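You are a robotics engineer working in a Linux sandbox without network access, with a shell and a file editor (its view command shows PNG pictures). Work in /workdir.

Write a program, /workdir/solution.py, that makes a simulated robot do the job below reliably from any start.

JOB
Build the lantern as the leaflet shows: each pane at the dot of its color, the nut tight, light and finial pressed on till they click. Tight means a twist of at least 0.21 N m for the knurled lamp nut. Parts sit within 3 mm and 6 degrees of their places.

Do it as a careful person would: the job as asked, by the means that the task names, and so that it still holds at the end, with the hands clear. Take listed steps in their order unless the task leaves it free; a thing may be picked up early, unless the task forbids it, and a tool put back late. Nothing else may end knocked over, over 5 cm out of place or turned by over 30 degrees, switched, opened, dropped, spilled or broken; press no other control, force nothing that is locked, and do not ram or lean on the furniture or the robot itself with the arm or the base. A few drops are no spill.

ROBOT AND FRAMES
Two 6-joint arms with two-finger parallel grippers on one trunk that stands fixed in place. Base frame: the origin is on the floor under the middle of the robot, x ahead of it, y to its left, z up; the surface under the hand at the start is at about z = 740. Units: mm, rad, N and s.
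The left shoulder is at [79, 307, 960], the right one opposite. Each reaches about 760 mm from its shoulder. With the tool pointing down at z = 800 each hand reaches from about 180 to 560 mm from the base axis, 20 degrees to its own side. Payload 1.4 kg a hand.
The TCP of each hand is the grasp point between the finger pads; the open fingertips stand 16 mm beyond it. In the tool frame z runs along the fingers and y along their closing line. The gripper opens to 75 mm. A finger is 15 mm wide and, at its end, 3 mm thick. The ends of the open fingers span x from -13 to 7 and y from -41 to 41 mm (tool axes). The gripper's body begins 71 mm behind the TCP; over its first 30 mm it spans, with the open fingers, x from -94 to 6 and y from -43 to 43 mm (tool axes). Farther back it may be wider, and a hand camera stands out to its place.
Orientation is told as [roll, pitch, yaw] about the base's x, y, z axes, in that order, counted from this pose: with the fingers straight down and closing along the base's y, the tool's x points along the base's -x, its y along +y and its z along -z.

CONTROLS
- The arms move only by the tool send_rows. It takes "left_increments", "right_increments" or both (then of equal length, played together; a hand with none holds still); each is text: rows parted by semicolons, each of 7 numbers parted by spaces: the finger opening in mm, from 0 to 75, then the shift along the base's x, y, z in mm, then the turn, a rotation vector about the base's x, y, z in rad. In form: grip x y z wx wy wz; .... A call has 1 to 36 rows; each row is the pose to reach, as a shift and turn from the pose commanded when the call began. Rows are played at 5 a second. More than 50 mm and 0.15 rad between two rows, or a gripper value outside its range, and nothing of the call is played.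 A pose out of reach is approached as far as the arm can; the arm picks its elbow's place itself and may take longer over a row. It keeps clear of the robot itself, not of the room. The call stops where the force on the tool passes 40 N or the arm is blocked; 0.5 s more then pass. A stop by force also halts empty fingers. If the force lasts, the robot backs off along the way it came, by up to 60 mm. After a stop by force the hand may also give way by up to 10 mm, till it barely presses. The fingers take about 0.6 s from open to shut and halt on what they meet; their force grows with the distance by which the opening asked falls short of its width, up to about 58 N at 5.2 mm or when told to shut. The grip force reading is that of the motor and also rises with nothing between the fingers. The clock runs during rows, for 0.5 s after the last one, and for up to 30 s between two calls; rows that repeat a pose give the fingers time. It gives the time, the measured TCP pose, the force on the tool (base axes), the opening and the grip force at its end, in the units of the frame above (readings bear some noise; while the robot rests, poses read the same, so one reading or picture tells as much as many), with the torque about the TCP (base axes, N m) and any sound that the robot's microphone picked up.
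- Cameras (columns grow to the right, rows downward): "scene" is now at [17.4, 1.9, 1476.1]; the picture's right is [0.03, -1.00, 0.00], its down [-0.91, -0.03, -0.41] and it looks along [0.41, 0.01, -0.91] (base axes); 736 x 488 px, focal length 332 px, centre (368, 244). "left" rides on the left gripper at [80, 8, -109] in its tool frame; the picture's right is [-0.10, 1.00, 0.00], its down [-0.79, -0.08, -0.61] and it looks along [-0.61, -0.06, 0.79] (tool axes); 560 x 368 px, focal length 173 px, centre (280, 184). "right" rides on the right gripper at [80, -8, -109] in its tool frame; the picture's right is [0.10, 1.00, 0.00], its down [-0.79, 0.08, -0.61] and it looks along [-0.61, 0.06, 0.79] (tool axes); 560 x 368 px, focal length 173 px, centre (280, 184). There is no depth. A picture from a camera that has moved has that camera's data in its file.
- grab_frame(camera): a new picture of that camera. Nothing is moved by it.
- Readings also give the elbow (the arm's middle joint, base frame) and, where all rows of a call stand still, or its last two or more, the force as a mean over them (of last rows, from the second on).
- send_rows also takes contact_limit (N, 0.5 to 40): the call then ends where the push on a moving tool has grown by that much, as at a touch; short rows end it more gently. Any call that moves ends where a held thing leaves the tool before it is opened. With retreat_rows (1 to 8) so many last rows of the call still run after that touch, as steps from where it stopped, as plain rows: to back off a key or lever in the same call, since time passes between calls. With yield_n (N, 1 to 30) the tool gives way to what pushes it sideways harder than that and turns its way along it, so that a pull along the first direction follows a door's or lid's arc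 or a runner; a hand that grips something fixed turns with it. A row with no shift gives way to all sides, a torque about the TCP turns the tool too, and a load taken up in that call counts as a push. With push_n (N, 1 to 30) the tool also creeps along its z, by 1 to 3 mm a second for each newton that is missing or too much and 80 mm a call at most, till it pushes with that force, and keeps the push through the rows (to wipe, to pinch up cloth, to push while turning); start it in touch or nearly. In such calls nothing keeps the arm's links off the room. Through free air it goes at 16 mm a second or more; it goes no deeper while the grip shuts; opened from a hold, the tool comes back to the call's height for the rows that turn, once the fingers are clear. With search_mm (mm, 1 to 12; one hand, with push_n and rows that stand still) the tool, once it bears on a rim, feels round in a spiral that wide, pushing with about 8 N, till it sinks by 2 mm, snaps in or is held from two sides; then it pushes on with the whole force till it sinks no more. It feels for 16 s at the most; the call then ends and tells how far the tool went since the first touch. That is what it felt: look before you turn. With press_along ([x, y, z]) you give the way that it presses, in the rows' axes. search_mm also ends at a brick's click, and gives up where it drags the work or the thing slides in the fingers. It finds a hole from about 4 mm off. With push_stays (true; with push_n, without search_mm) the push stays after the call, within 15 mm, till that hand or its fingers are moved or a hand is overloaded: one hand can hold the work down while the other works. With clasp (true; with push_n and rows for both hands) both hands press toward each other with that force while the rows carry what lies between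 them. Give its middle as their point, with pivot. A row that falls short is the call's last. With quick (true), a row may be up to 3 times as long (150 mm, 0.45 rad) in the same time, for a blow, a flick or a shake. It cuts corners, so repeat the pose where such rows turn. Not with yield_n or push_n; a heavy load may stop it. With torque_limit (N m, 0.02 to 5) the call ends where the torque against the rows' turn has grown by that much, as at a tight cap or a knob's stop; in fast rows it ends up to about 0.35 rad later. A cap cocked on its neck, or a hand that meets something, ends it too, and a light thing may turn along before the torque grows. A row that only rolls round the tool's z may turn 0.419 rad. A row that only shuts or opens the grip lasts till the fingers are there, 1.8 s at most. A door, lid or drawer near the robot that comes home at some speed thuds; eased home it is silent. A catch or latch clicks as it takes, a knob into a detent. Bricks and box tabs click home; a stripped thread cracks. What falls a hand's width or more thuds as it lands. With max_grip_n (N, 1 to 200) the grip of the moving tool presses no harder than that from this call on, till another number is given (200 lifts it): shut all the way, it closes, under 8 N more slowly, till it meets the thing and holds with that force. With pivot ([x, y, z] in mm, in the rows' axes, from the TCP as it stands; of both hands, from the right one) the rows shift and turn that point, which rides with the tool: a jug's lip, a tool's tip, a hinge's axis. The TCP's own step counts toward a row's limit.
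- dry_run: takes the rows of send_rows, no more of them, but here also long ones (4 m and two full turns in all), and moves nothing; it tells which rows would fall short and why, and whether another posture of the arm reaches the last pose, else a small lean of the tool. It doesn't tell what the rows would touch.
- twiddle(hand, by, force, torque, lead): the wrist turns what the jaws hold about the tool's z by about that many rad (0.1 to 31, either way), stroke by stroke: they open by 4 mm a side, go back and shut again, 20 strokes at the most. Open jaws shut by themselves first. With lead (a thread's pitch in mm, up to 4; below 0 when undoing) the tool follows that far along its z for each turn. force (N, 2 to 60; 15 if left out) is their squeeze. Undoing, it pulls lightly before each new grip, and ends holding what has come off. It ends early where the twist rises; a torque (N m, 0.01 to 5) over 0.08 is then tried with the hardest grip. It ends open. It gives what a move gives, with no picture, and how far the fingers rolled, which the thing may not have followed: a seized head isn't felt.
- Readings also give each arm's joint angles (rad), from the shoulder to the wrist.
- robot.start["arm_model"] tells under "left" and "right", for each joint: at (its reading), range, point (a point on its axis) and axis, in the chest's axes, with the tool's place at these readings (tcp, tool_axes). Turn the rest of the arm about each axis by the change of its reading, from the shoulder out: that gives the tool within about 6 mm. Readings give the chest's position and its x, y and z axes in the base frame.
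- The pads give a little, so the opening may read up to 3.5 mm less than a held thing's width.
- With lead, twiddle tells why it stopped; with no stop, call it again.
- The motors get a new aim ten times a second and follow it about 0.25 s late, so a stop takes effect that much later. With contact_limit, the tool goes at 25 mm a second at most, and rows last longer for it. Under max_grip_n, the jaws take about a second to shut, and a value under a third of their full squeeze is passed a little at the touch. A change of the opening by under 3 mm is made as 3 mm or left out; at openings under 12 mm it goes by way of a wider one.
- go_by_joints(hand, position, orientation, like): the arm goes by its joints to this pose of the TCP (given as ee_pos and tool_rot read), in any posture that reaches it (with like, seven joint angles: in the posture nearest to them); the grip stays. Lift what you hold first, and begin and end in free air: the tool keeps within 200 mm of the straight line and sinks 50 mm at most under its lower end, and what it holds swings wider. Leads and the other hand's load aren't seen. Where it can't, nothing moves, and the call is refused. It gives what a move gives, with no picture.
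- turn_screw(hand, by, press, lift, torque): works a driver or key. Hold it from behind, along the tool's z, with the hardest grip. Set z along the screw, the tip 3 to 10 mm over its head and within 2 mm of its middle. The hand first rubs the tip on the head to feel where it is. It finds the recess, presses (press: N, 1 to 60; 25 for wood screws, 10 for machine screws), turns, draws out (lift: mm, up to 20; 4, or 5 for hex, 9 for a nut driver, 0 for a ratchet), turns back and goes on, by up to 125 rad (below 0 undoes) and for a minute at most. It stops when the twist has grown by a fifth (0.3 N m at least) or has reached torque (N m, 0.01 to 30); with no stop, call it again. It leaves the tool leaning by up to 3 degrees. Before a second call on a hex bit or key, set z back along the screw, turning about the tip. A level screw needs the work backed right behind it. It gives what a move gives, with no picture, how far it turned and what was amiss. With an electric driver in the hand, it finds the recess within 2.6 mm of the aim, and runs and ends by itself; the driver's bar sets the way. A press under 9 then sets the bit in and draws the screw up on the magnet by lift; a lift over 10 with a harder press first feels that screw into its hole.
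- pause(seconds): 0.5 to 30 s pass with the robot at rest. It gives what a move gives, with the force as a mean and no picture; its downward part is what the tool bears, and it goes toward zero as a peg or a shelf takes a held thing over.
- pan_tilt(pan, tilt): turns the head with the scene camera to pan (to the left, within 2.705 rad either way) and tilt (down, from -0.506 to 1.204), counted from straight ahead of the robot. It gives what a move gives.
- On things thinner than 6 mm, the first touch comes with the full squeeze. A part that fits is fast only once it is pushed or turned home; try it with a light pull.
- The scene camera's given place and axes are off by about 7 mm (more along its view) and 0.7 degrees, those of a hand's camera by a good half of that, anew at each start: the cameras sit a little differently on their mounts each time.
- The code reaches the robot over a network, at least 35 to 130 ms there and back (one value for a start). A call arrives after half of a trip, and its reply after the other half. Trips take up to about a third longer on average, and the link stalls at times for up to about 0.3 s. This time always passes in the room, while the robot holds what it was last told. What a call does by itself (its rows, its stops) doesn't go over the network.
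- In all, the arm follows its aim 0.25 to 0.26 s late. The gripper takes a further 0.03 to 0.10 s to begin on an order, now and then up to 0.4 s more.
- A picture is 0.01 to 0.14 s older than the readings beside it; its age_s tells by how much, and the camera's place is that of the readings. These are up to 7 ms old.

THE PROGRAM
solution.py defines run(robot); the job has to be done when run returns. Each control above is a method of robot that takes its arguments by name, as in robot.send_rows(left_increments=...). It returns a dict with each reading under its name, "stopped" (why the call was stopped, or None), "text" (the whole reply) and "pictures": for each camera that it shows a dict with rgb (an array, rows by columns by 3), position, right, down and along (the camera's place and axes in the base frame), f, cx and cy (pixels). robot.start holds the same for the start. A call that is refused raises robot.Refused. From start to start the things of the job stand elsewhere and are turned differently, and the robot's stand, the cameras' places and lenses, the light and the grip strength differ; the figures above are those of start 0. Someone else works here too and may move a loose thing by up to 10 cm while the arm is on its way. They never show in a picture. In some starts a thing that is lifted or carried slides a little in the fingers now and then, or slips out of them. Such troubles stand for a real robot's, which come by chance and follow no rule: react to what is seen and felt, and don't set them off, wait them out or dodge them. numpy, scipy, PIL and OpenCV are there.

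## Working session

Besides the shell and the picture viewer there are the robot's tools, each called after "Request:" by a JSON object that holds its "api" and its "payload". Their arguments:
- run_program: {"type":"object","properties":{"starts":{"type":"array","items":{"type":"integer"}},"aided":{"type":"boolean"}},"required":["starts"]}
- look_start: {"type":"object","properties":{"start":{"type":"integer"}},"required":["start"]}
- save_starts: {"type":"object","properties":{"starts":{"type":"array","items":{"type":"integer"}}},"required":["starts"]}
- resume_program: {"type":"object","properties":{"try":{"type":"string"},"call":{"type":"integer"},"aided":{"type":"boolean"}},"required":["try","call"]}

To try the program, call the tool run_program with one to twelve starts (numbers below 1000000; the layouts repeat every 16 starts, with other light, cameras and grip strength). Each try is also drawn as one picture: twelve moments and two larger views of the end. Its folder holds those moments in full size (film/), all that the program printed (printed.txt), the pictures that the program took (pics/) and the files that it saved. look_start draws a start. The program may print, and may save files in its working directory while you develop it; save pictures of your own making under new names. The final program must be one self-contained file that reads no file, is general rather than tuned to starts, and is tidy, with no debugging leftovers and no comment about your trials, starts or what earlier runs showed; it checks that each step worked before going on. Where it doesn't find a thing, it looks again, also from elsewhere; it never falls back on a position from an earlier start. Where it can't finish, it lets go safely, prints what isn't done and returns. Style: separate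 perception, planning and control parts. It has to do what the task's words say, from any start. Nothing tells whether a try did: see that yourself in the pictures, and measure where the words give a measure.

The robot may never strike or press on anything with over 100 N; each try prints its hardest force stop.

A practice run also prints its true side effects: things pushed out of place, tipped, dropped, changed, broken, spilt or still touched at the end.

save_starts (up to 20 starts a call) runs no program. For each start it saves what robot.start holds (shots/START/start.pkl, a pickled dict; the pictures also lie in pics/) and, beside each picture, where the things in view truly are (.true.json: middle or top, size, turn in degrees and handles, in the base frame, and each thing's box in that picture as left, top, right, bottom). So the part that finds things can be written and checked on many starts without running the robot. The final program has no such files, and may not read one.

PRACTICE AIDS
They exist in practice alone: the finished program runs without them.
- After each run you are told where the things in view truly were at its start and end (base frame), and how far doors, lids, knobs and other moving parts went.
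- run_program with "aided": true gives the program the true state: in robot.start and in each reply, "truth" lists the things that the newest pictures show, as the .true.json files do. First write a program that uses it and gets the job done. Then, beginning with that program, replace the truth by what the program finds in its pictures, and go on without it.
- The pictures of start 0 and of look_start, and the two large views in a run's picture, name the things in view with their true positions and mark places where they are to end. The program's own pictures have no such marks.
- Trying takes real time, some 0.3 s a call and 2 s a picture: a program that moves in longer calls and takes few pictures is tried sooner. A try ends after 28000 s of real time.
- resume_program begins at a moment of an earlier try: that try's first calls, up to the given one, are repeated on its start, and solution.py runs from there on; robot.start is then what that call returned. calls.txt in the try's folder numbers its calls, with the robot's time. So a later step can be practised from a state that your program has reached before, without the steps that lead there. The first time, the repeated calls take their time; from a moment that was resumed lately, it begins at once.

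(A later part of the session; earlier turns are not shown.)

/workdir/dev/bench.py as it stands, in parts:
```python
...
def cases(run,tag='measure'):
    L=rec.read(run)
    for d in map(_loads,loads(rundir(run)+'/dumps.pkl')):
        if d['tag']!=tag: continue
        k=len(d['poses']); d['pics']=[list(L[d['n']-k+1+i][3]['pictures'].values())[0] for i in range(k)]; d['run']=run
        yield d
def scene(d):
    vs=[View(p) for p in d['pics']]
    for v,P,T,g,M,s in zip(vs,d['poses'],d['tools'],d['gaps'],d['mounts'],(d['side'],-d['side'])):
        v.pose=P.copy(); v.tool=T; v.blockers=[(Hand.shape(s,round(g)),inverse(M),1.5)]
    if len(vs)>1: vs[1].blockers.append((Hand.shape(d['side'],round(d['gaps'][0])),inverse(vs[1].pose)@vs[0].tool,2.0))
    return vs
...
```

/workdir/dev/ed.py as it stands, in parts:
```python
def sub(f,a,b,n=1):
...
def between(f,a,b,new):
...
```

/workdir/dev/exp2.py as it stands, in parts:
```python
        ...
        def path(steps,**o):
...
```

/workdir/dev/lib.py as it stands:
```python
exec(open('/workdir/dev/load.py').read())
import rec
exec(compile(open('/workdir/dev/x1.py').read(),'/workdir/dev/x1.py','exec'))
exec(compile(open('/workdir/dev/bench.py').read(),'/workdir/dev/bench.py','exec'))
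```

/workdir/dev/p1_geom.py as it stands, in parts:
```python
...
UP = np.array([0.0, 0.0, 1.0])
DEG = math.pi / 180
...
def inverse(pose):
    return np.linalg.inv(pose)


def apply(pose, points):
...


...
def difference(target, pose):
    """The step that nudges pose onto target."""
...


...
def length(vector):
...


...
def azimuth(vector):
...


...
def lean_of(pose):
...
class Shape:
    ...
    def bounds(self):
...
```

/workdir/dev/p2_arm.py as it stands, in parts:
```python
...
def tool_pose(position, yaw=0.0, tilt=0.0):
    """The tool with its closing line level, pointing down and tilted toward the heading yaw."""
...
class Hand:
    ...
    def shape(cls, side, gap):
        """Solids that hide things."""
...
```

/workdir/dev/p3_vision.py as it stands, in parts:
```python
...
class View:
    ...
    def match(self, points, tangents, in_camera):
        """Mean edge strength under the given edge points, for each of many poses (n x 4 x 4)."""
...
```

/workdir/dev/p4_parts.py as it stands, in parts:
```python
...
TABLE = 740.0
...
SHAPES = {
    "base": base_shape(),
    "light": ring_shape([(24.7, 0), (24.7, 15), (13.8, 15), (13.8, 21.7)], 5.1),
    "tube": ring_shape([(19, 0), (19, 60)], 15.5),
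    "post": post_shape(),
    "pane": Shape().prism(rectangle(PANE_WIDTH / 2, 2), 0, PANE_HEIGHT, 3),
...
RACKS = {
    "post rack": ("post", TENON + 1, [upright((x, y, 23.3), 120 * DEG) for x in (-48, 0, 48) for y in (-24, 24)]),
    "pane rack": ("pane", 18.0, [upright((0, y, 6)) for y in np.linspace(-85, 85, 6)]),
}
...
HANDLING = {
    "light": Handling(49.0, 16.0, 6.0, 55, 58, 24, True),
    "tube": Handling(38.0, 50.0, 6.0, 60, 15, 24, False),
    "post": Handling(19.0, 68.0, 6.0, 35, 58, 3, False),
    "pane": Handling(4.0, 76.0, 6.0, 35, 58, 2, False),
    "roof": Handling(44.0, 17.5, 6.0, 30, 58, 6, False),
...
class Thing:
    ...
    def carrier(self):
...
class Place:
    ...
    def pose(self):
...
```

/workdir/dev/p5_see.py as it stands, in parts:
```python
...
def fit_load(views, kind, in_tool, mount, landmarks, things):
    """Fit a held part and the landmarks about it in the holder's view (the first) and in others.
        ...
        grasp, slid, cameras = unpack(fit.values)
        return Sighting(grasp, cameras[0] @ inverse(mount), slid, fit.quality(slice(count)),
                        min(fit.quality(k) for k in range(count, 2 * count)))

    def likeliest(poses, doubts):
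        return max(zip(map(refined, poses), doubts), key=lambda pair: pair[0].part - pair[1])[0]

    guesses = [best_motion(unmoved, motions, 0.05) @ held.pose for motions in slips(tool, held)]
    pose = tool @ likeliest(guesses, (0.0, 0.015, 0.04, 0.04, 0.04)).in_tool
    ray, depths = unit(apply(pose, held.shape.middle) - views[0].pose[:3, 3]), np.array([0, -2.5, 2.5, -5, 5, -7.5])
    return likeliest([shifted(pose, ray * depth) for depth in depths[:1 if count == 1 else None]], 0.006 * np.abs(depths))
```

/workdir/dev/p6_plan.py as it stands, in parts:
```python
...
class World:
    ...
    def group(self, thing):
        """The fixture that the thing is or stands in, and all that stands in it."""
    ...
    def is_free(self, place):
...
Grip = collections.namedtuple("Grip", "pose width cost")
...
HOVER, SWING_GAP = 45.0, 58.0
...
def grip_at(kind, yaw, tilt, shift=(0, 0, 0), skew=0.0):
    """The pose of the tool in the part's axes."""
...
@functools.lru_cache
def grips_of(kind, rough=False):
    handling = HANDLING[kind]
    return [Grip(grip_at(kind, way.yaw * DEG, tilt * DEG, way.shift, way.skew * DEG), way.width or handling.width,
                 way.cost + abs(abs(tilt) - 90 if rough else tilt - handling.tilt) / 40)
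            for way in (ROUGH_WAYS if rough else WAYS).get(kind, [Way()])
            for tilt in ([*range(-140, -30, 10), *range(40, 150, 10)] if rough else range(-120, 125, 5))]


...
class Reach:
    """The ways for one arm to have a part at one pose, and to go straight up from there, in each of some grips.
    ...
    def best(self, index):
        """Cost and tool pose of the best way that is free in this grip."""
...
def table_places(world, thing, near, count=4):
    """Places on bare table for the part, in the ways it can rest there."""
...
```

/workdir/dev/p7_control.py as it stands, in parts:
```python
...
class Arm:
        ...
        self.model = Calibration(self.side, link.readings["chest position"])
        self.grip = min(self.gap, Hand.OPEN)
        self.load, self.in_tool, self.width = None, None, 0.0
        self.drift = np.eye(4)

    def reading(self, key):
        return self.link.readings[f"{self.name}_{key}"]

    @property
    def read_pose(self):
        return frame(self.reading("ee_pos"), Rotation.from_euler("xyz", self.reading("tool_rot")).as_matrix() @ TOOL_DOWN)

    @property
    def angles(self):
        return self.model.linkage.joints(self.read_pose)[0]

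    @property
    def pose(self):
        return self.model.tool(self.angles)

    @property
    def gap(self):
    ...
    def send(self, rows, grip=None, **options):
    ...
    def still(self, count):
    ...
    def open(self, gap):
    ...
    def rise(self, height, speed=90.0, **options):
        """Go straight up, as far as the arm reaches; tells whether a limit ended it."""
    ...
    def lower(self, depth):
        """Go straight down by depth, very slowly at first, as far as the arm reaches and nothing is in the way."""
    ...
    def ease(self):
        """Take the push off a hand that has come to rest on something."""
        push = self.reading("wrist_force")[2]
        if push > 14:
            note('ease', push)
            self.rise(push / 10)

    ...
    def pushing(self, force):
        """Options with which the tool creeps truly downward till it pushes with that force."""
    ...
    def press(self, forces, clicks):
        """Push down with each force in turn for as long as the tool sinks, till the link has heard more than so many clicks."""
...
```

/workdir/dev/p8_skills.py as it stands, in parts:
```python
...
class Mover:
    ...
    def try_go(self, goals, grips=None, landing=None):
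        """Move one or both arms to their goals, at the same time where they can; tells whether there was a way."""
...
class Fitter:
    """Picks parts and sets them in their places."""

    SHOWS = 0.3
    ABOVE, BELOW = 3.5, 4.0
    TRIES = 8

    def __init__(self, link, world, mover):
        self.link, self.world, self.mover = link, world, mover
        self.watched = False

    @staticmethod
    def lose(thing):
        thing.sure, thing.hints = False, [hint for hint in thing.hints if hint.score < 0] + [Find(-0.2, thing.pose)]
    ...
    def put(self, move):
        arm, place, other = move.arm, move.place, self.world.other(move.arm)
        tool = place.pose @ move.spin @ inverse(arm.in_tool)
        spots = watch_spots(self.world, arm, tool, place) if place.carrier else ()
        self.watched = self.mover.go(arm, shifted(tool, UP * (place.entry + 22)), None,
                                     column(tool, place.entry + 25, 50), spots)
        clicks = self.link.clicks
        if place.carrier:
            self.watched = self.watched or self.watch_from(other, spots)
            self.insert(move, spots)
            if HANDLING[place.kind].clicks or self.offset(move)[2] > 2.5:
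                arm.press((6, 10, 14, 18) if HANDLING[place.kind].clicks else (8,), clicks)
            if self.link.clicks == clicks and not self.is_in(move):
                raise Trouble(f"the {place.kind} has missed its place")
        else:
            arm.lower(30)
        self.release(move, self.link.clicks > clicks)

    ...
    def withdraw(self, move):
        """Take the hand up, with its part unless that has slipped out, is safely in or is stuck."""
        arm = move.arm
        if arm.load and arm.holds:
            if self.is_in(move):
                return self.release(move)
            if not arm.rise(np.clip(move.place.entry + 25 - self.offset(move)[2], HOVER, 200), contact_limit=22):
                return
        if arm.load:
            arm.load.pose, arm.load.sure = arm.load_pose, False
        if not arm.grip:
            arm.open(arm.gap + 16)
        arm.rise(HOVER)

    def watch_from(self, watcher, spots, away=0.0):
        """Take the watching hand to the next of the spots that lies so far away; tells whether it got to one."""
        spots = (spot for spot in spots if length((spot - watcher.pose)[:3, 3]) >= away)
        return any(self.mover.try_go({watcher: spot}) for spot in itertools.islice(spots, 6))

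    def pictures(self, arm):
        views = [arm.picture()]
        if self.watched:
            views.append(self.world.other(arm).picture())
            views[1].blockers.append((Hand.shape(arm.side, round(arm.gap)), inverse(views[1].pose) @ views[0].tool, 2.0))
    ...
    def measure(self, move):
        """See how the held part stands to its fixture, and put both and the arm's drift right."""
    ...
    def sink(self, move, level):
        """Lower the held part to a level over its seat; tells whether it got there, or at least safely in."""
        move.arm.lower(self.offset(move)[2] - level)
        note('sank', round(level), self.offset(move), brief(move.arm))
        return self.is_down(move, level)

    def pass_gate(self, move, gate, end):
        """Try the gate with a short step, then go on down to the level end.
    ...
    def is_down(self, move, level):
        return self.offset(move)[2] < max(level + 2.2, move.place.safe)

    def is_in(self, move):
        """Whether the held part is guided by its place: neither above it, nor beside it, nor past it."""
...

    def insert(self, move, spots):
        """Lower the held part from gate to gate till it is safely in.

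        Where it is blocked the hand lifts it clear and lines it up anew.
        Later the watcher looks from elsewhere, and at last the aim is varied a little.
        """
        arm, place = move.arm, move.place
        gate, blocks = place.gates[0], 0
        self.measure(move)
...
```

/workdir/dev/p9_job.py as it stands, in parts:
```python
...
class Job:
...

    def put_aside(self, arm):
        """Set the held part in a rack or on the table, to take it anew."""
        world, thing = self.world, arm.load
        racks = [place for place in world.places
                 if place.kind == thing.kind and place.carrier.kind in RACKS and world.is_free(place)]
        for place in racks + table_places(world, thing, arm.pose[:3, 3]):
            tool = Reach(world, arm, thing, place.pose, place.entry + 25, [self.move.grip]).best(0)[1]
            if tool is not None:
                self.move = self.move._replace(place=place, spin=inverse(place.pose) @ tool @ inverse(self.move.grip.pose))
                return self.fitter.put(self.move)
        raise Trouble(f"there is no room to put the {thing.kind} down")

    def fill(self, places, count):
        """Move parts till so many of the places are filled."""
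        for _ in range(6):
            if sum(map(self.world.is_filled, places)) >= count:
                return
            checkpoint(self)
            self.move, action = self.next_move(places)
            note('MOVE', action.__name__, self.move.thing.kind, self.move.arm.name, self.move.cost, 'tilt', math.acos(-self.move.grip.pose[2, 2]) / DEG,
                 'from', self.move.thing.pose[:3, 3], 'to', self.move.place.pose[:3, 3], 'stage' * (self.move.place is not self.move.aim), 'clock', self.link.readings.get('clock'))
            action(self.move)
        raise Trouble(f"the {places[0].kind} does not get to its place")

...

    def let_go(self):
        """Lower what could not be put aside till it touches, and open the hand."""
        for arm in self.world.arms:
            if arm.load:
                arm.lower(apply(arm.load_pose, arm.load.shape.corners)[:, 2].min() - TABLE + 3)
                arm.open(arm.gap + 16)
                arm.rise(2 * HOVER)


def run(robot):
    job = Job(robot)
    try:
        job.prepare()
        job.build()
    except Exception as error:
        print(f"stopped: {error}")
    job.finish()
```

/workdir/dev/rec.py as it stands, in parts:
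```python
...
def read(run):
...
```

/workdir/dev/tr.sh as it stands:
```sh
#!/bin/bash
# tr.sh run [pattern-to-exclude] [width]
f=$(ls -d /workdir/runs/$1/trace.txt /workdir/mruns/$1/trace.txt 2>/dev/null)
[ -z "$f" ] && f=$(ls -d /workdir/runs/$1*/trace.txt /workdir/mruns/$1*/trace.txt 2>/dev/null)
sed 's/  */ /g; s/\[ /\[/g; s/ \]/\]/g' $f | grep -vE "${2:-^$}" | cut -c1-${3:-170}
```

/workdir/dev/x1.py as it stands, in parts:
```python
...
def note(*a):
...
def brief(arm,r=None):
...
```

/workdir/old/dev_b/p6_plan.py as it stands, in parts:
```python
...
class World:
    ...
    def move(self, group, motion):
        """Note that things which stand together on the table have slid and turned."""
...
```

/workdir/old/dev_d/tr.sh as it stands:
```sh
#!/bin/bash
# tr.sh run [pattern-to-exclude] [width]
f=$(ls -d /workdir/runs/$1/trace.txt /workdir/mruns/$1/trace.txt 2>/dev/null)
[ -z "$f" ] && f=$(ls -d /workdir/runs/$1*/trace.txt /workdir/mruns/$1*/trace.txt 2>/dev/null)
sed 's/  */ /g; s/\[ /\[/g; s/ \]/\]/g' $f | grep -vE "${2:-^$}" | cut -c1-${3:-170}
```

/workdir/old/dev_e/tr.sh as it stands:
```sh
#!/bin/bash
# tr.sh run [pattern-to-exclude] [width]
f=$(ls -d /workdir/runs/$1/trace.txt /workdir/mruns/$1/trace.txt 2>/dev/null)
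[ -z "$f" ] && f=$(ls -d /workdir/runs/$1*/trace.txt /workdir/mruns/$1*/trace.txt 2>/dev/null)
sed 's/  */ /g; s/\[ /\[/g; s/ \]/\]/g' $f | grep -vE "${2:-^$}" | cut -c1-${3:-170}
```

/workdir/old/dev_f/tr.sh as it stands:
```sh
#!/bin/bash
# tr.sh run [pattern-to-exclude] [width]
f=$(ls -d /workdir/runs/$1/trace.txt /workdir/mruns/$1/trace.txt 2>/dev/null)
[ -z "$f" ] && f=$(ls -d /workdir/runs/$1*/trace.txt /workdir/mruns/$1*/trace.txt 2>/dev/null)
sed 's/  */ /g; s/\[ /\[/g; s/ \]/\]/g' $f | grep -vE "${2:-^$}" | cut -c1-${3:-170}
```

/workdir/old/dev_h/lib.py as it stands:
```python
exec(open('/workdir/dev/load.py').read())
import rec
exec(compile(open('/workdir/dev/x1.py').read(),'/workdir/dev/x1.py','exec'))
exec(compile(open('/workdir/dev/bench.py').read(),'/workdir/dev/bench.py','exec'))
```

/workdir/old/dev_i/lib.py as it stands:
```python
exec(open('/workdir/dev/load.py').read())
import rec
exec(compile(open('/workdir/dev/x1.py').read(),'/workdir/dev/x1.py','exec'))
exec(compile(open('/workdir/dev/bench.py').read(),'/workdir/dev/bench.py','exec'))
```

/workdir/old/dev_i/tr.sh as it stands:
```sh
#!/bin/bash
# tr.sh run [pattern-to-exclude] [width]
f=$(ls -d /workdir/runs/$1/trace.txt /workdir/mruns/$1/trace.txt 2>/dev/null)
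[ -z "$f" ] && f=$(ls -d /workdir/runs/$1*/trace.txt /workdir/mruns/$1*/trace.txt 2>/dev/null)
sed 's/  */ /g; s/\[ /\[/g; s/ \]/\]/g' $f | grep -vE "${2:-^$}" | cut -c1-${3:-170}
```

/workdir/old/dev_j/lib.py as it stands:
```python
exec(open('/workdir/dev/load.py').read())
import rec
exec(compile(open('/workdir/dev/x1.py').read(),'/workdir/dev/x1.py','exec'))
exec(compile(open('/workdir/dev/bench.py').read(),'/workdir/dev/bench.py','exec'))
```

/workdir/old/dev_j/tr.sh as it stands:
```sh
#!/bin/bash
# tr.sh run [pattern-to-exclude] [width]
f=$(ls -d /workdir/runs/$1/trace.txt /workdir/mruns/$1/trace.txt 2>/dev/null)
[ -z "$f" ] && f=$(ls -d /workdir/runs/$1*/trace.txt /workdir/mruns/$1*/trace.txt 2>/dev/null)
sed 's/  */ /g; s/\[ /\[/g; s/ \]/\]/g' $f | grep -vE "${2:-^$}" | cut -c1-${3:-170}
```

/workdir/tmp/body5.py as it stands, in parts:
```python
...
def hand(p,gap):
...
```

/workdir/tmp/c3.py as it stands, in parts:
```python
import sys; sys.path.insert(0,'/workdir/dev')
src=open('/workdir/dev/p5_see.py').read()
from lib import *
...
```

View /workdir/tmp/o.png

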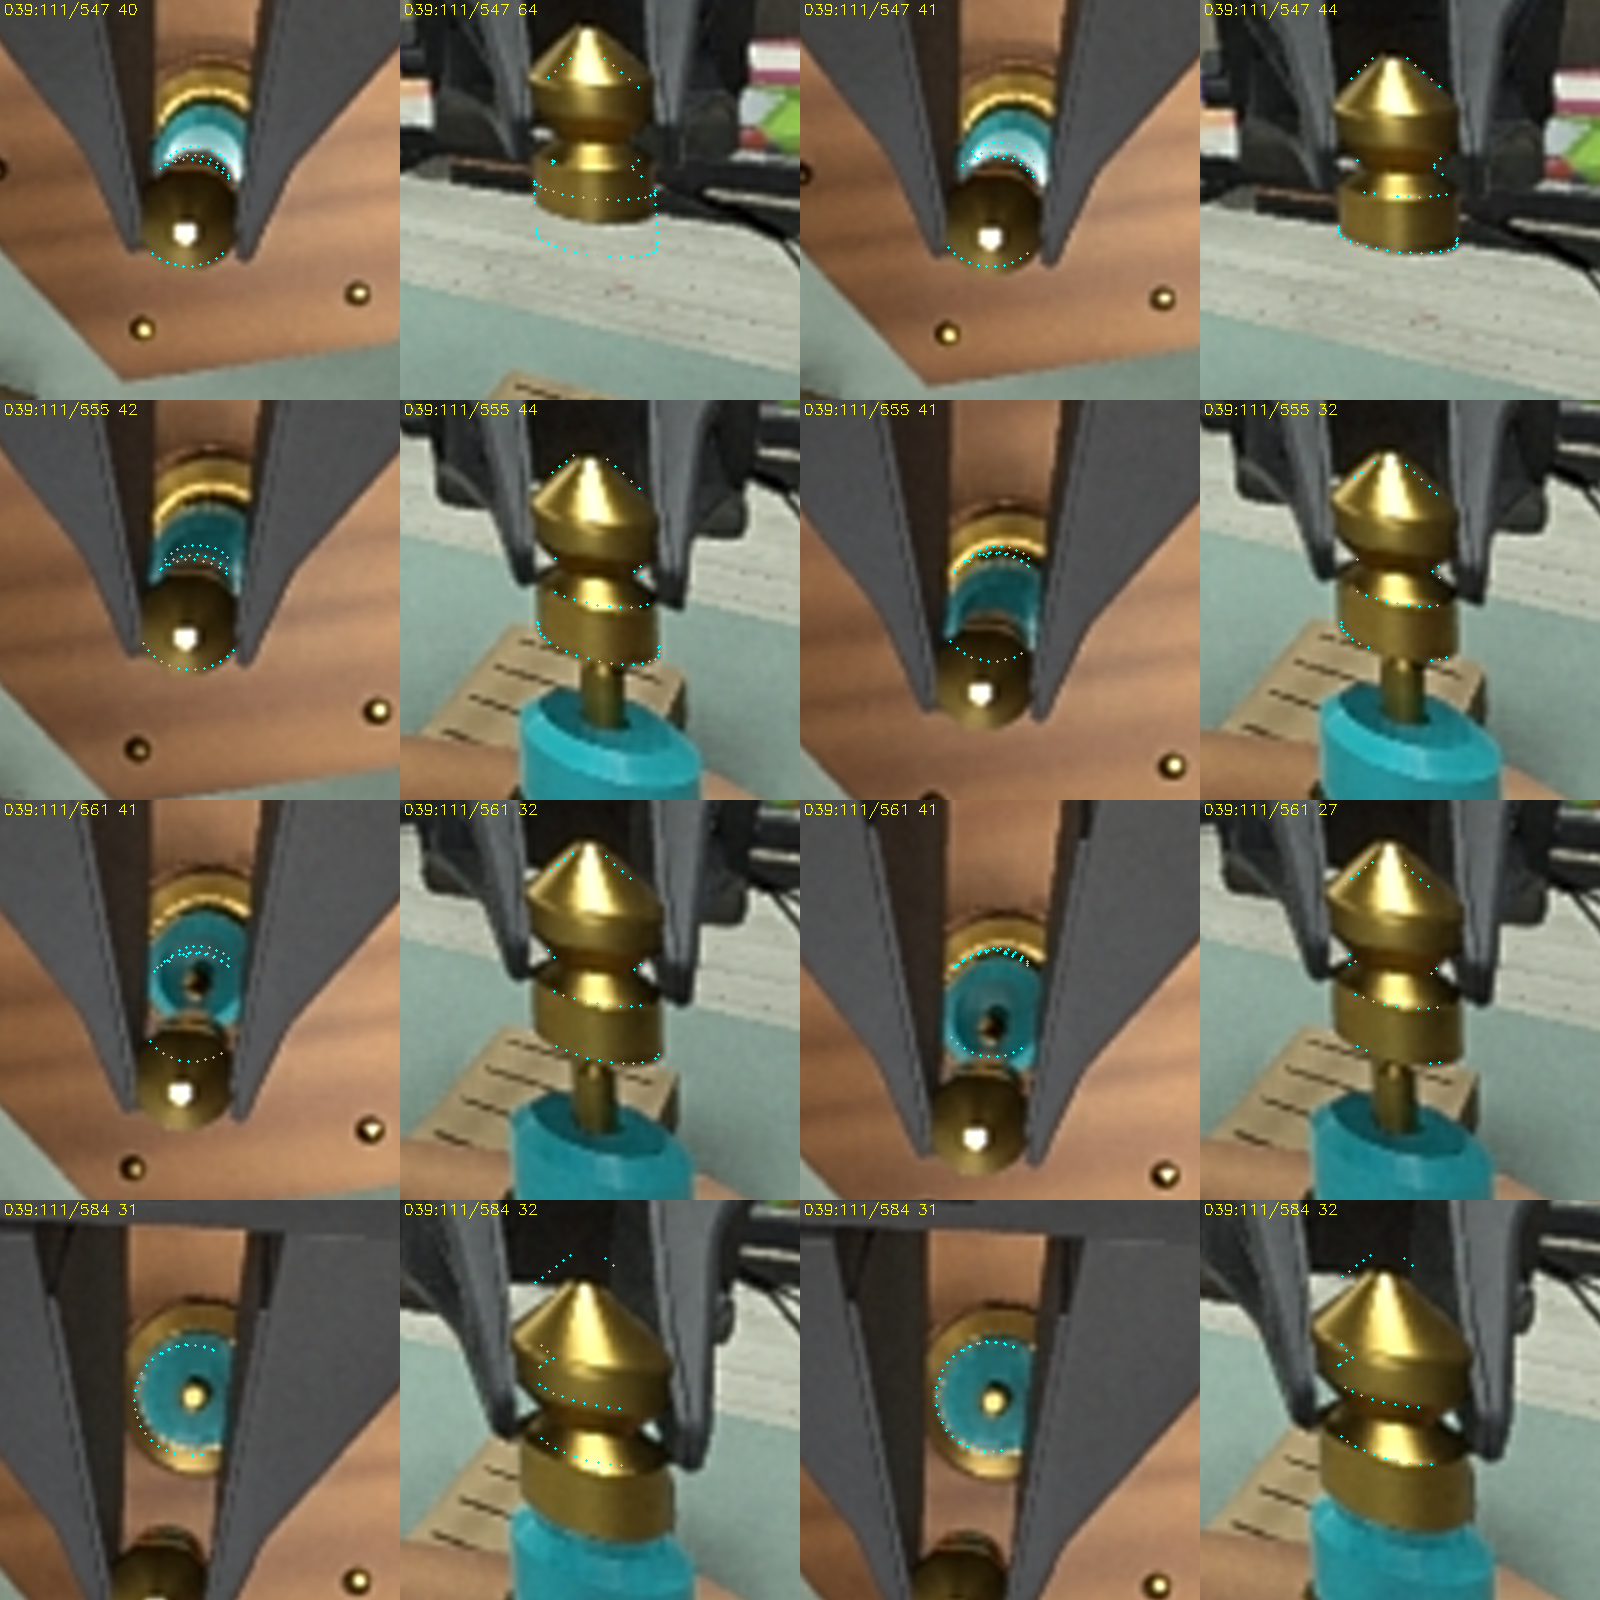

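```bash
cd /workdir; for n in 101 103 105 106 110 112; do echo "== $n"; dev/tr.sh 039_start$n 'settle|go |checkpoint|aim |shut|search' 125 | sed -n '/MOVE carry finial/,$p' | grep -E "sank|press|felt|at \[|TROUBLE|blocked|clicked|seat" | head -24; done
```

```text
== 101
[654] sank 6 [0.08 0.17 7.3] F [0.6 -0.4 2.7] T [-0.01 0.16 0.] gap 16.5/54 
[655] sank -2 [-0.2 0.92 1.16] F [-3.8 -3.1 8.5] T [-0.16 0.19 -0.06] gap 16.5/54 
[655] at [-0.2 0.92 1.16]
[656] press 6 -0.4 F [-7.6 -6.4 8.7] T [-0.18 0.18 -0.06] gap 16.5/54 
[657] press 10 -0.02 F [-7.4 -6.9 11.4] T [-0.12 0.1 -0.06] gap 16.5/54 
[658] press 14 0.32 F [-7.1 -6.9 13.7] T [-0.1 0.16 -0.02] gap 16.5/54 
[659] press 18 0.8 F [-7.6 -7.2 16.] T [-0.04 0.09 -0.07] gap 16.5/54 heard: snap
[661] clicked True
== 103
[599] sank 6 [0.01 0.66 8.8] F [-0.5 -0.9 5.4] T [-0.13 0.06 -0.02] gap 16.2/51 
[600] press 5 -0.66 F [-1.6 -1.4 6.6] T [-0.11 0.03 -0.04] gap 16.2/52 
[601] sank 6 [2.02 2.52 7.53] F [-2.4 -1.5 8.5] T [-0.14 0.07 -0.02] gap 16.2/51 
[602] sank -2 [4.37 6.62 3.44] F [-2. -1.7 9.6] T [-0.07 0.07 -0.02] gap 16.2/51 
[604] at [-0.19 -1.02 6.85]
[605] press 6 0.12 F [-2.1 -1.6 8.2] T [-0.07 0.03 -0.03] gap 16.2/51 
[606] press 10 -1.15 F [-4.2 -3.6 10.9] T [-0.03 0.01 -0.02] gap 16.2/51 
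[607] press 14 -5.51 F [-3. -1.5 10.5] T [-0.1 0.04 -0.08] gap 16.2/51 
[608] press 14 -8.52 F [-1.6 1.2 9.8] T [-0.02 0.06 0.] gap 16.2/50 
[609] press 14 -9.49 F [-1. 2.2 9.7] T [-0.12 0. -0.05] gap 16.6/52 
[610] press 14 -1.81 F [-3.2 0.5 13.1] T [-0.09 0.13 -0.04] gap 16.6/51 
[611] press 18 -3.36 F [-3.4 0.4 15.2] T [-0.17 0.15 -0.15] gap 16.6/51 
[612] press 18 -1.32 F [-4. 0.3 16.8] T [-0.25 0.19 -0.13] gap 16.6/51 
[612] TROUBLE the finial has missed its place
[614] TROUBLE there is no free way for the right arm
[668] sank 6 [0.52 -0. 7.63] F [0.1 -0.5 2.8] T [-0.03 0.19 0.03] gap 16.2/51 
[669] sank -2 [0.22 1.16 1.19] F [-3.6 -3.4 10.6] T [-0.15 -0.01 0.03] gap 16.2/51 
[669] at [0.22 1.16 1.19]
[670] press 6 -0.08 F [-5.3 -4.7 8.4] T [-0.1 0.01 -0.02] gap 16.2/51 
[671] press 10 -0.6 F [-5.4 -5.1 12.] T [-0.08 0.03 0.] gap 16.2/51 
[672] press 14 -0.81 F [-5.5 -6.3 14.3] T [-0.02 0. 0.04] gap 16.2/51 heard: snap
[674] clicked True
== 105
[656] sank 6 [-0.67 0.12 6.15] F [-1.1 -0.3 3.4] T [-0.03 0.15 0.02] gap 16.1/57 
[657] sank -2 [-0.44 1.39 1.57] F [-5.6 -4.6 7.5] T [-0.08 0.12 -0.05] gap 16.1/57 
[657] at [-0.44 1.39 1.57]
[658] press 6 -0.2 F [-5.2 -4.2 8.6] T [-0.09 0.13 -0.03] gap 16.1/57 
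[659] press 10 0.29 F [-5.8 -5.4 10.6] T [-0.04 0.1 -0.04] gap 16.1/57 
[660] press 14 0.28 F [-6.3 -6.2 12.8] T [-0.07 0.09 0.05] gap 16.1/58 
[661] press 18 0.88 F [-7. -6.3 15.3] T [-0.01 0.04 -0.05] gap 16.1/57 
[661] TROUBLE the finial has missed its place
[686] sank 6 [0.71 0.84 8.08] F [-5.9 -3.8 8.8] T [-0.15 0.23 -0.02] gap 16.4/57 
[687] sank -2 [0.64 1.14 2.07] F [-6.4 -3.5 1.8] T [-0.06 0. -0.03] gap 16.4/57 stopped in row 7 (right hand): the force on t
[687] at [0.64 1.14 2.07]
[688] press 6 -0.4 F [-6.9 -4.7 8.8] T [-0.04 0.01 -0.02] gap 16.4/56 
[689] press 10 0.37 F [-8.6 -6. 10.6] T [-0.04 0.02 0.07] gap 16.4/57 
[690] press 14 -0.52 F [-8.6 -6.3 13.8] T [-0.18 0.08 -0.08] gap 16.4/58 heard: snap
[692] clicked True
== 106
[630] sank 6 [0.38 -0.87 5.98] F [-0.6 1.2 3.2] T [0.01 0.15 -0.01] gap 16.0/56 
[631] sank -2 [0.5 1.52 1.46] F [-2. -2.5 8.6] T [-0.1 0.19 -0.03] gap 16.0/56 
[631] at [0.5 1.52 1.46]
[632] press 6 -0.22 F [-3.6 -3. 7.8] T [-0.11 0.18 -0.04] gap 16.0/56 
[633] press 10 -0.81 F [-4.5 -4.9 11.8] T [-0.1 0.16 0.01] gap 16.0/56 
[634] press 14 0.12 F [-6.3 -6.8 14.6] T [-0.08 0.12 0.] gap 16.0/57 
[635] press 18 -1.32 F [-7.2 -7.2 16.6] T [-0.03 0.12 -0.01] gap 16.0/56 
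[635] TROUBLE the finial has missed its place
[673] sank 6 [0.95 0.69 8.46] F [-4. -2.2 9.] T [-0.1 0.21 -0.02] gap 16.4/56 
[674] sank -2 [0.68 2.09 2.3] F [-8.1 -5.6 1.7] T [0.07 -0.04 -0.01] gap 16.4/56 stopped in row 7 (right hand): the force on 
[674] at [0.68 2.09 2.3]
[675] press 6 -0.43 F [-7.8 -5. 7.] T [0.1 -0.13 -0.05] gap 16.4/56 
[676] press 10 0.3 F [-10.3 -6. 10.8] T [0.07 -0.04 0.] gap 16.4/56 
[677] press 14 -1.69 F [-10. -6.3 14.9] T [-0.06 0.16 0.] gap 16.4/56 
[678] press 18 -0.15 F [-9.6 -5.7 16.5] T [-0.01 0.09 0.] gap 16.4/56 
[678] TROUBLE the finial has missed its place
[706] sank 6 [2.9 -0.19 8.48] F [-3.1 -0.2 7.5] T [0.01 0.19 0.02] gap 16.0/56 
[707] sank -2 [4.52 0.34 4.8] F [-3.8 -3.1 -2.] T [0.03 -0.17 -0.04] gap 16.0/56 stopped in row 7 (right hand): the force on 
[709] at [0.15 0.29 5.14]
[710] press 6 -0.51 F [-5.7 -1.6 6.8] T [-0.01 -0.13 0.01] gap 16.0/56 
[711] press 10 -0.93 F [-9.2 -1.7 10.8] T [0.04 -0.14 -0.06] gap 16.0/56 
[712] press 14 0.27 F [-9.6 -0.6 14.8] T [0. -0.08 -0.05] gap 16.0/56 
[713] press 18 -1.83 F [-10.3 -1.1 17.6] T [-0.06 0.05 -0.02] gap 16.0/56 
[713] TROUBLE the finial has missed its place
== 110
[593] sank 6 [0.45 -0.19 5.89] F [-1.2 0.4 3.1] T [-0.05 0.11 0.03] gap 16.2/57 
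[594] sank -2 [0.66 0.69 1.84] F [-2.9 -3.6 7.6] T [-0.16 0.16 -0.06] gap 16.2/57 
[594] at [0.66 0.69 1.84]
[595] press 6 -0.84 F [-4.2 -4.1 8.3] T [-0.21 0.21 -0.05] gap 16.2/57 
[596] press 10 0.58 F [-5.7 -5.6 9.9] T [-0.2 0.2 -0.03] gap 16.2/57 
[597] press 14 0.58 F [-5.7 -6.1 12.] T [-0.17 0.15 -0.01] gap 16.2/58 
[598] press 18 0.58 F [-6.2 -6.2 13.9] T [-0.14 0.13 -0.04] gap 16.3/57 
[598] TROUBLE the finial has missed its place
[627] sank 6 [1.01 0.45 8.05] F [-0.5 0.5 3.7] T [0.13 0.04 0.06] gap 16.3/57 
[628] sank -2 [0.98 -0.63 1.53] F [-5. 5.1 9.8] T [0.12 0.14 -0.03] gap 16.3/57 
[628] at [0.98 -0.63 1.53]
[629] press 6 -0.1 F [-5. 4.1 8.3] T [0.1 0.15 -0.04] gap 16.3/57 
[630] press 10 -0.6 F [-6.3 4.9 12.1] T [0.13 0.13 0.] gap 16.3/57 
[631] press 14 0.19 F [-8. 5.2 14.2] T [0.08 0.06 0.01] gap 16.3/56 
[632] press 18 2.36 F [-9.8 5.7 16.4] T [0.15 0.01 0.1] gap 16.3/57 
[632] TROUBLE the finial has missed its place
[658] sank 6 [-0.03 0.68 7.15] F [-0.1 -0.4 2.2] T [0.13 0.11 -0.03] gap 16.3/57 
[659] sank -2 [2.09 1.64 1.42] F [-1.5 1.2 7.9] T [0.04 0.15 0.] gap 16.3/57 
[659] at [2.09 1.64 1.42]
[660] press 6 -0.09 F [-3.6 0.4 8.6] T [0. 0.03 0.01] gap 16.3/57 
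[661] press 10 -0.88 F [-7.6 2.4 11.2] T [-0.03 -0.04 0.05] gap 16.3/57 
[662] press 14 -1.48 F [-9.5 1.7 15.] T [0.06 0.05 0.06] gap 16.3/57 
[663] press 18 0.52 F [-11.2 1.4 17.8] T [0.09 0.01 0.01] gap 16.3/57 
[665] clicked False
== 112
[665] sank 6 [0.9 0.08 9.02] F [-2.8 -2.1 7.2] T [-0.14 0.13 -0.04] gap 16.2/58 
[666] press 5 -0.19 F [-3. -2.9 7.3] T [-0.11 0.07 -0.04] gap 16.2/58 
[667] stopped: stopped in row 3 (right hand): it sank and bears again, or is held from two sides; the commanded pose is now t
[667] felt [0.52 2.46 1.48] F [-1.6 -1.5 6.4] T [0.08 -0.05 0.02] gap 16.2/58 the right tool went since the first touch: [0.0
[667] sank 6 [0.52 2.46 1.48] F [-1.6 -1.5 6.4] T [0.08 -0.05 0.02] gap 16.2/58 the right tool went since the first touch: [0
[668] sank -2 [0.12 3. 1.09] F [-2.8 -3.4 10.] T [-0.09 0.01 -0.02] gap 16.2/58 
[668] at [0.12 3. 1.09]
[669] press 6 0.31 F [-1. -2.8 8.] T [-0.09 -0.01 -0.03] gap 16.2/59 
[670] press 10 -0.03 F [-4.4 -5.8 11.6] T [-0.12 0.03 -0.03] gap 16.2/58 
[671] press 14 1.14 F [-6. -6.9 13.4] T [-0.08 -0.02 -0.03] gap 16.2/58 
[672] press 18 1.17 F [-6.2 -7.1 15.7] T [-0.09 -0.07 -0.03] gap 16.2/58 
[672] TROUBLE the finial has missed its place
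[705] sank 6 [0.54 0.07 8.48] F [-2.2 -1.3 7.8] T [-0.08 0.13 0.] gap 16.2/58 
[706] sank -2 [3.54 3.79 3.98] F [-3. -3.2 11.6] T [-0.04 0.1 0.] gap 16.2/58 
[708] at [-0.77 -0.51 6.03]
[709] press 6 -0.29 F [-4.8 -4.8 8.9] T [0.02 0.08 0.04] gap 16.2/57 
[710] press 10 0.01 F [-4.6 -4.4 12.1] T [-0.05 0.05 0.01] gap 16.2/58 
[711] press 14 -0.35 F [-7. -6.7 14.7] T [0.04 0.06 0.04] gap 16.2/57 
[712] press 18 1.01 F [-8. -7.5 17.9] T [-0.08 0.02 -0.04] gap 16.2/58 
[714] clicked False
[716] seat finial 2 0.72 [0.25 0.39 1.82 -0. -0. -0.]
[716] MOVE press_home finial left 2.59 tilt 20.0 from [378.93 14.09 921.] to [378.93 14.09 921.] clock 1338.0
[723] press 10 -2.6 F [3.9 -1.4 10.7] T [0. 0.03 -0.08] gap 16.2/58 
[724] press 15 -1.48 F [1.6 0.4 15.1] T [0.03 0.05 -0.07] gap 16.2/58 heard: snap
```

```bash
cd /workdir; PYTHONPATH=dev python - <<'EOF'
from ed import *
f='dev/p8_skills.py'
sub(f,'''            if self.link.clicks == clicks and not self.is_in(move):
                raise Trouble''','''            if self.offset(move)[2] < -self.PAST:
                raise Trouble''')
sub(f,'''    ABOVE, BELOW = 3.5, 4.0
''','''    ABOVE, BELOW, PAST = 3.5, 4.0, 12.0
''')
sub(f,'''        return self.is_down(move, level)

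    def pass_gate''','''        return self.offset(move)[2] < max(level + 2.2, move.place.safe)

    def pass_gate''')
s=open(f).read()
a=s.index("        arm = move.arm\n        for level in (gate.height - self.BELOW, end):")
b=s.index("    def insert(self, move, spots):")
s=s[:a]+'''        arm = move.arm
        for level in (gate.height - self.BELOW, end):
            down, through = self.sink(move, level), max(level, move.place.safe - 1.5)
            if gate.feel and (not down or arm.push > 5.5 and self.offset(move)[2] > through + 1.3):
                arm.press((5,), self.link.clicks)
                if self.offset(move)[2] > through:
                    arm.send(arm.still(3), search_mm=4, **arm.pushing(5))
                    note('felt', self.offset(move), brief(arm))
                down = self.sink(move, level)
            elif not down and level == end:
                down = self.sink(move, level)
            if not down:
                return

    def is_in(self, move):
        """Whether the held part is guided by its place: neither above it, nor beside it, nor past it, nor askew."""
        offset = self.offset(move)
        return move.place.carrier and -self.PAST < offset[2] < move.place.safe and lean_of(move.arm.load_pose) < 14 * DEG \\
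            and length(offset[:2]) < max(8.5, move.thing.shape.bounds[1][1])

'''+s[b:]
open(f,'w').write(s)

f='dev/p7_control.py'
sub(f,'''    @property
    def holds(self):''','''    @property
    def push(self):
        return self.reading("wrist_force")[2]

    @property
    def holds(self):''')
sub(f,'''        push = self.reading("wrist_force")[2]
        if push > 14:
            note('ease', push)
            self.rise(push / 10)''','''        if self.push > 14:
            note('ease', self.push)
            self.rise(self.push / 10)''')
EOF
grep -n "is_down\|def lean_of" -A2 dev/*.py | head -30; for n in 103 106 112; do dev/tr.sh 039_start$n 'settle|go |checkpoint|aim |shut|search' 165 | sed -n '/MOVE carry finial/,$p' | grep -E "^\[(604|709|708)\]"; done; cat dev/ed.py
```

```text
dev/p1_geom.py:104:def lean_of(pose):
dev/p1_geom.py-105-    return math.acos(np.clip(pose[2, 2], -1, 1))
dev/p1_geom.py-106-
[604] measure 0.69 0.58 slid [0.09 0.23 0.] dG [3.32 0.32 -8.34 -0. 0.49 0.01] drift [0.66 -0.45 1.74]
[604] at [-0.19 -1.02 6.85]
[709] measure 0.66 0.68 slid [-0.18 0.02 -0.] dG [2.47 -0.1 -3.68 -0. 0.21 0.01] drift [-0.76 0.2 -0.54]
[709] at [0.15 0.29 5.14]
[708] measure 0.6 0.54 slid [-0.04 0.24 0.] dG [3.27 0.35 -5.17 -0. 0.33 0.] drift [0.18 -0.11 1.43]
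[708] at [-0.77 -0.51 6.03]
[709] press 6 -0.29 F [-4.8 -4.8 8.9] T [0.02 0.08 0.04] gap 16.2/57 
def sub(f,a,b,n=1):
    f='/workdir/dev/'+f if '/' not in f else f
    s=open(f).read(); assert s.count(a)>=1,('NOT FOUND',f,a[:80]); assert n!=1 or s.count(a)==1,('MANY',f,a[:80]); open(f,'w').write(s.replace(a,b))
def between(f,a,b,new):
    f='/workdir/dev/'+f; s=open(f).read(); i=s.index(a); j=s.index(b,i) if b else len(s); open(f,'w').write(s[:i]+new+s[j:])
```

```bash
cd /workdir; R="039_start101 039_start102 039_start103 039_start105 039_start106 039_start110 039_start111 039_start112 038_start63"; python tmp/c1.py finial $R > tmp/c_old.txt &
sleep 20; mkdir -p tmp/alt; PYTHONPATH=dev python - <<'EOF'
from ed import *
f='dev/p5_see.py'
sub(f,'''    pose = tool @ likeliest(guesses, (0.0, 0.015, 0.04, 0.04, 0.04)).in_tool
''','''    pose = tool @ likeliest(guesses, np.array([0.0, 0.015, 0.04, 0.04, 0.04]) * (1 if large else 2.5)).in_tool
''')
f='dev/p6_plan.py'
sub(f,'''def grips_of(kind, rough=False):
    handling = HANDLING[kind]
    return [Grip(grip_at(kind, way.yaw * DEG, tilt * DEG, way.shift, way.skew * DEG), way.width or handling.width,
                 way.cost + abs(abs(tilt) - 90 if rough else tilt - handling.tilt) / 40)
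''','''def grips_of(kind, rough=False):
    """The grips for a kind of part. Seen along its axis, the finial cannot be told from the round things under it."""
    handling = HANDLING[kind]
    return [Grip(grip_at(kind, way.yaw * DEG, tilt * DEG, way.shift, way.skew * DEG), way.width or handling.width,
                 way.cost + (abs(abs(tilt) - 90) / 40 if rough
                             else abs(tilt - handling.tilt) / 40 + 6 * (kind == "finial" and -75 < tilt < 5)))
''')
f='dev/p9_job.py'
between('p9_job.py','    def put_aside(self, arm):','    def fill(self','''    def put_aside(self, arm):
        """Set the held part in a rack or on the table, to take it anew."""
        world, thing = self.world, arm.load
        racks = [place for place in world.places
                 if place.kind == thing.kind and place.carrier.kind in RACKS and world.is_free(place)]
        grips = [self.move.grip._replace(pose=inverse(arm.in_tool)), self.move.grip]
        for place, grip in itertools.product(racks + table_places(world, thing, arm.pose[:3, 3]), grips):
            tool = Reach(world, arm, thing, place.pose, place.entry + 25, [grip]).best(0)[1]
            if tool is not None:
                arm.in_tool = inverse(grip.pose)
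                self.move = self.move._replace(place=place, spin=inverse(place.pose) @ tool @ arm.in_tool)
                return self.fitter.put(self.move)
        self.let_go()

''')
between('p9_job.py','    def let_go(self):','def run(robot)','''    def let_go(self):
        """Take what is held over bare table, lower it, whichever way up, till it touches, and open the hand."""
        for arm in (arm for arm in self.world.arms if arm.load):
            thing, root = arm.load, arm.model.linkage.root
            spots = [apply(place.pose, thing.shape.middle) for place in table_places(self.world, thing, arm.pose[:3, 3])]
            if any(self.mover.try_go({arm: tool_pose(spot + UP * 130, azimuth(spot - root), 15 * DEG)}) for spot in spots):
                arm.lower(min(arm.pose[2, 3] - 20, apply(arm.load_pose, thing.shape.corners)[:, 2].min()) - TABLE + 3)
            else:
                arm.lower(arm.pose[2, 3] - TABLE)
            thing.pose, thing.sure = arm.load_pose, False
            arm.open(arm.gap + 16)
            arm.rise(2 * HOVER)


''')
EOF
python tmp/c1.py finial $R > tmp/c_new.txt; wait; cat tmp/c_old.txt; echo; cat tmp/c_new.txt
```

```text
  039_start101 finial tilt 54: 642(3,-4|0.59) 649(3,-4|0.53) 653(3,-4|0.56)
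  039_start102 finial tilt 85: 631(1,-2|0.72) 635(1,-2|0.74) 641(2,-7|0.70)
  039_start103 finial tilt 54: 587(1,-3|0.61) 595(1,-3|0.61) 598(2,-3|0.61) 604(5,-11|0.69) 
  039_start103 finial tilt 54: 647(1,-2|0.69) 655(1,-2|0.65) 663(1,-2|0.68) 667(1,-2|0.69)
  039_start105 finial tilt 65: 643(3,-4|0.71) 647(2,-4|0.73) 655(2,-3|0.68) 678(2,-1|0.60) 685(2,-1|0.62)
  039_start106 finial tilt 54: 621(3,-3|0.61) 629(4,-3|0.61) 653(3,-4|0.63) 660(2,-3|0.64) 666(2,-3|0.63) 672(2,-3|0.64) 695(3,-3|0.51) 700(3,-3|0.58) 705(3,-3|0.55) 709(5,-6|0.63) 731(4,-3|0.50) 751(3,-4|0.66) 759(2,-4|0.67) 
  039_start106 finial tilt 75: 785(2,-3|0.70) 788(1,-3|0.65) 792(1,-3|0.69) 796(1,-3|0.69) 802(1,-3|0.66) 808(2,-8|0.67) 815(3,-9|0.64) 819(2,-9|0.68) 825(2,-9|0.68) 829(2,-8|0.72) 836(3,-9|0.74) 840(2,-8|0.72)
  039_start110 finial tilt 65: 588(4,-5|0.75) 592(4,-5|0.79) 617(5,-7|0.64) 621(0,-1|0.74) 626(0,-1|0.74) 649(0,-1|0.70) 652(-0,-1|0.73) 657(0,-1|0.77)
  039_start111 finial tilt 50: 547(2,-5|0.60) 555(-8,-9|0.46) 561(-16,-13|0.56) 568(-23,-15|0.44) 574(-21,-22|0.49) 577(-22,-25|0.39) 584(-25,-24|0.56) 592(-26,-26|0.42) 600(-30,-26|0.49) 605(-31,-39|0.42) 609(-22,-47|0.25)
  039_start112 finial tilt 54: 645(1,-2|0.56) 649(1,-3|0.56) 657(1,-3|0.55) 664(1,-3|0.55) 
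  039_start112 finial tilt 50: 692(3,-3|0.59) 700(3,-3|0.57) 704(3,-3|0.59) 708(6,-8|0.60)
  038_start63 finial tilt 50: 575(2,-5|0.58) 582(2,-5|0.53) 587(2,-5|0.62) 590(2,-5|0.60) 594(2,-5|0.54) 597(2,-5|0.52) 604(2,-5|0.56) 609(2,-5|0.54) 614(2,-5|0.57)


  039_start101 finial tilt 54: 642(3,-4|0.59) 649(3,-4|0.53) 653(3,-4|0.56)
  039_start102 finial tilt 85: 631(1,-2|0.72) 635(1,-2|0.74) 641(2,-7|0.70)
  039_start103 finial tilt 54: 587(1,-3|0.61) 595(1,-3|0.61) 598(2,-3|0.61) 604(5,-11|0.69) 
  039_start103 finial tilt 54: 647(1,-2|0.60) 655(1,-2|0.62) 663(1,-2|0.65) 667(1,-2|0.66)
  039_start105 finial tilt 65: 643(3,-4|0.71) 647(2,-4|0.74) 655(2,-3|0.69) 678(2,-1|0.60) 685(2,-1|0.62)
  039_start106 finial tilt 54: 621(3,-3|0.61) 629(4,-3|0.61) 653(3,-4|0.63) 660(2,-3|0.64) 666(2,-3|0.63) 672(2,-3|0.64) 695(3,-3|0.51) 700(3,-3|0.58) 705(3,-3|0.55) 709(5,-6|0.63) 731(4,-3|0.50) 751(5,-7|0.64) 759(5,-6|0.60) 
  039_start106 finial tilt 75: 785(2,-3|0.70) 788(1,-3|0.65) 792(1,-3|0.69) 796(1,-3|0.69) 802(1,-3|0.66) 808(2,-8|0.67) 815(3,-9|0.64) 819(2,-9|0.68) 825(2,-9|0.68) 829(2,-8|0.72) 836(3,-9|0.74) 840(2,-8|0.72)
  039_start110 finial tilt 65: 588(4,-5|0.75) 592(4,-5|0.79) 617(5,-7|0.64) 621(0,-1|0.74) 626(0,-1|0.74) 649(0,-1|0.70) 652(-0,-1|0.73) 657(0,-1|0.77)
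  039_start111 finial tilt 50: 547(2,-5|0.60) 555(2,-5|0.51) 561(1,-5|0.57) 568(1,-5|0.57) 574(2,-5|0.59) 577(2,-6|0.57) 584(2,-6|0.53) 592(2,-5|0.50) 600(2,-6|0.53) 605(1,-5|0.62) 609(3,-3|0.63)
  039_start112 finial tilt 54: 645(1,-2|0.56) 649(1,-3|0.56) 657(1,-3|0.55) 664(1,-3|0.55) 
  039_start112 finial tilt 50: 692(2,-2|0.60) 700(3,-3|0.57) 704(3,-3|0.59) 708(6,-8|0.60)
  038_start63 finial tilt 50: 575(2,-5|0.58) 582(2,-5|0.53) 587(2,-5|0.62) 590(2,-5|0.60) 594(2,-5|0.54) 597(2,-5|0.52) 604(2,-5|0.56) 609(2,-5|0.54) 614(2,-5|0.57)
```

```bash
cd /workdir; PYTHONPATH=dev python - <<'EOF'
from ed import *
f='dev/p5_see.py'
sub(f,'''np.array([0.0, 0.015, 0.04, 0.04, 0.04]) * (1 if large else 2.5)).in_tool''','''[0.0, 0.015] + [0.04 if large else 0.1] * 3).in_tool''')
EOF
R="039_start103 039_start106 039_start111 039_start112 038_start63"; python tmp/c1.py finial $R > tmp/c_new.txt &
cat > tmp/c4.py <<'EOF'
import sys; sys.path.insert(0,'/workdir/dev')
from lib import *
import re,glob
# measures of small parts in which a large slip was seen: does the fit still see it?
for run in sys.argv[1:]:
    big={}
    for line in open('/workdir/runs/%s/trace.txt'%run):
        m=re.match(r'\[(\d+)\]\s+measure.*dG \[(.*?)\]',line)
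        if m:
            v=np.array(m.group(2).split(),float)
            if length(v[:3])>5.5 or length(v[3:])>0.12: big[int(m.group(1))]=v
    for d in cases(run,'measure'):
        if d['n'] in big and SHAPES[d['kind']].radius<=30 and d['kind']!='finial':
            s=fit_load(scene(d),d['kind'],d['in_tool'],d['mounts'][0],d['landmarks'],d['things'])
            print(run,d['n'],d['kind'],big[d['n']].round(2),'->',difference(s.in_tool,d['in_tool']).round(2),'%.2f'%s.part)
EOF
python tmp/c4.py $(ls runs | grep -E "^03[789]_"); wait; cat tmp/c_new.txt
```

```text
037_start51 53 light [-2.77  0.25  4.94 -0.01  0.02  0.01] -> [-2.44  0.25  4.39 -0.01  0.02  0.02] 0.47
038_start59 687 nut [ 4.06 -0.02 -5.12 -0.01  0.02  0.01] -> [ 4.06 -0.02 -5.12 -0.01  0.02  0.01] 0.65

  039_start103 finial tilt 54: 587(1,-3|0.61) 595(1,-3|0.61) 598(2,-3|0.61) 604(5,-11|0.69) 
  039_start103 finial tilt 54: 647(1,-2|0.60) 655(1,-2|0.62) 663(1,-2|0.65) 667(1,-2|0.66)
  039_start106 finial tilt 54: 621(3,-3|0.61) 629(4,-3|0.61) 653(3,-4|0.63) 660(2,-3|0.64) 666(2,-3|0.63) 672(2,-3|0.64) 695(3,-3|0.51) 700(3,-3|0.58) 705(3,-3|0.55) 709(5,-6|0.63) 731(4,-3|0.50) 751(5,-7|0.64) 759(5,-6|0.60) 
  039_start106 finial tilt 75: 785(2,-3|0.70) 788(1,-3|0.65) 792(1,-3|0.69) 796(1,-3|0.69) 802(1,-3|0.66) 808(2,-8|0.67) 815(3,-9|0.64) 819(2,-9|0.68) 825(2,-9|0.68) 829(2,-8|0.72) 836(3,-9|0.74) 840(2,-8|0.72)
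  039_start111 finial tilt 50: 547(2,-5|0.60) 555(2,-5|0.51) 561(1,-5|0.57) 568(1,-5|0.57) 574(2,-5|0.59) 577(2,-6|0.57) 584(2,-6|0.53) 592(4,-4|0.53) 600(2,-6|0.56) 605(1,-5|0.62) 609(3,-3|0.64)
  039_start112 finial tilt 54: 645(1,-2|0.56) 649(1,-3|0.56) 657(1,-3|0.55) 664(1,-3|0.55) 
  039_start112 finial tilt 50: 692(3,-3|0.59) 700(3,-3|0.57) 704(3,-3|0.59) 708(6,-8|0.60)
  038_start63 finial tilt 50: 575(2,-5|0.58) 582(2,-5|0.53) 587(2,-5|0.62) 590(2,-5|0.60) 594(2,-5|0.54) 597(2,-5|0.52) 604(2,-5|0.56) 609(2,-5|0.54) 614(2,-5|0.57)
```

```bash
cd /workdir; python tmp/c3.py 039:106/751 039:106/759; python tmp/w2.py 039:106/751 039:106/759
```

```text
039:106/751
   cand [ 1.84 -3.42 -0.  ] q 0.67 [55. 44.] [92 53]
   cand [ 1.85 -3.44 -0.  ] q 0.66 [55. 43.] [92 52]
   cand [ 1.86 -3.49 -0.  ] q 0.68 [56. 43.] [92 50]
   cand [ 1.85 -3.44 -0.  ] q 0.66 [55. 43.] [92 52]
   cand [ 1.83 -3.42 -0.  ] q 0.62 [53. 43.] [99 51]
   cand [ 1.82 -3.54 -0.01] q 0.61 [57. 32.] [103  39]
   cand [ 1.81 -3.3  -0.  ] q 0.63 [51. 45.] [96 55]
   cand [ 2.56 -4.59 -0.  ] q 0.48 [58. 12.] [106  36]
   cand [-0.06  0.11  0.  ] q 0.41 [54.  9.] [90 60]
   cand [ 6.02 -8.94 -0.  ] q 0.37 [47.  8.] [110  34]
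039:106/759
   cand [ 0.07 -0.17 -0.01] q 0.60 [48. 38.] [92 47]
   cand [ 0.07 -0.17 -0.01] q 0.60 [48. 38.] [92 47]
   cand [ 0.09 -0.14 -0.01] q 0.57 [48. 33.] [99 42]
   cand [ 0.07 -0.17 -0.01] q 0.60 [48. 38.] [92 47]
   cand [ 0.02 -0.21 -0.02] q 0.63 [46. 31.] [79 40]
   cand [ 0.04 -0.32 -0.02] q 0.64 [51. 30.] [86 37]
   cand [-0.01 -0.12 -0.02] q 0.63 [41. 43.] [75 54]
   cand [ 0.07 -0.43 -0.02] q 0.60 [49. 24.] [91 28]
   cand [-2.3   4.31 -0.01] q 0.36 [46.  4.] [76 58]
   cand [ 3.24 -5.89 -0.01] q 0.36 [41.  4.] [91 32]
039:106/751 part 0.62 marks 0.59 in_tool [11.4  0.  24.7] [ 1.83  0.28 -3.42 -0.   -0.    0.  ]
039:106/759 part 0.63 marks 0.68 in_tool [13.2  0.3 21.2] [ 0.02 -0.16 -0.21 -0.   -0.02  0.  ]
```

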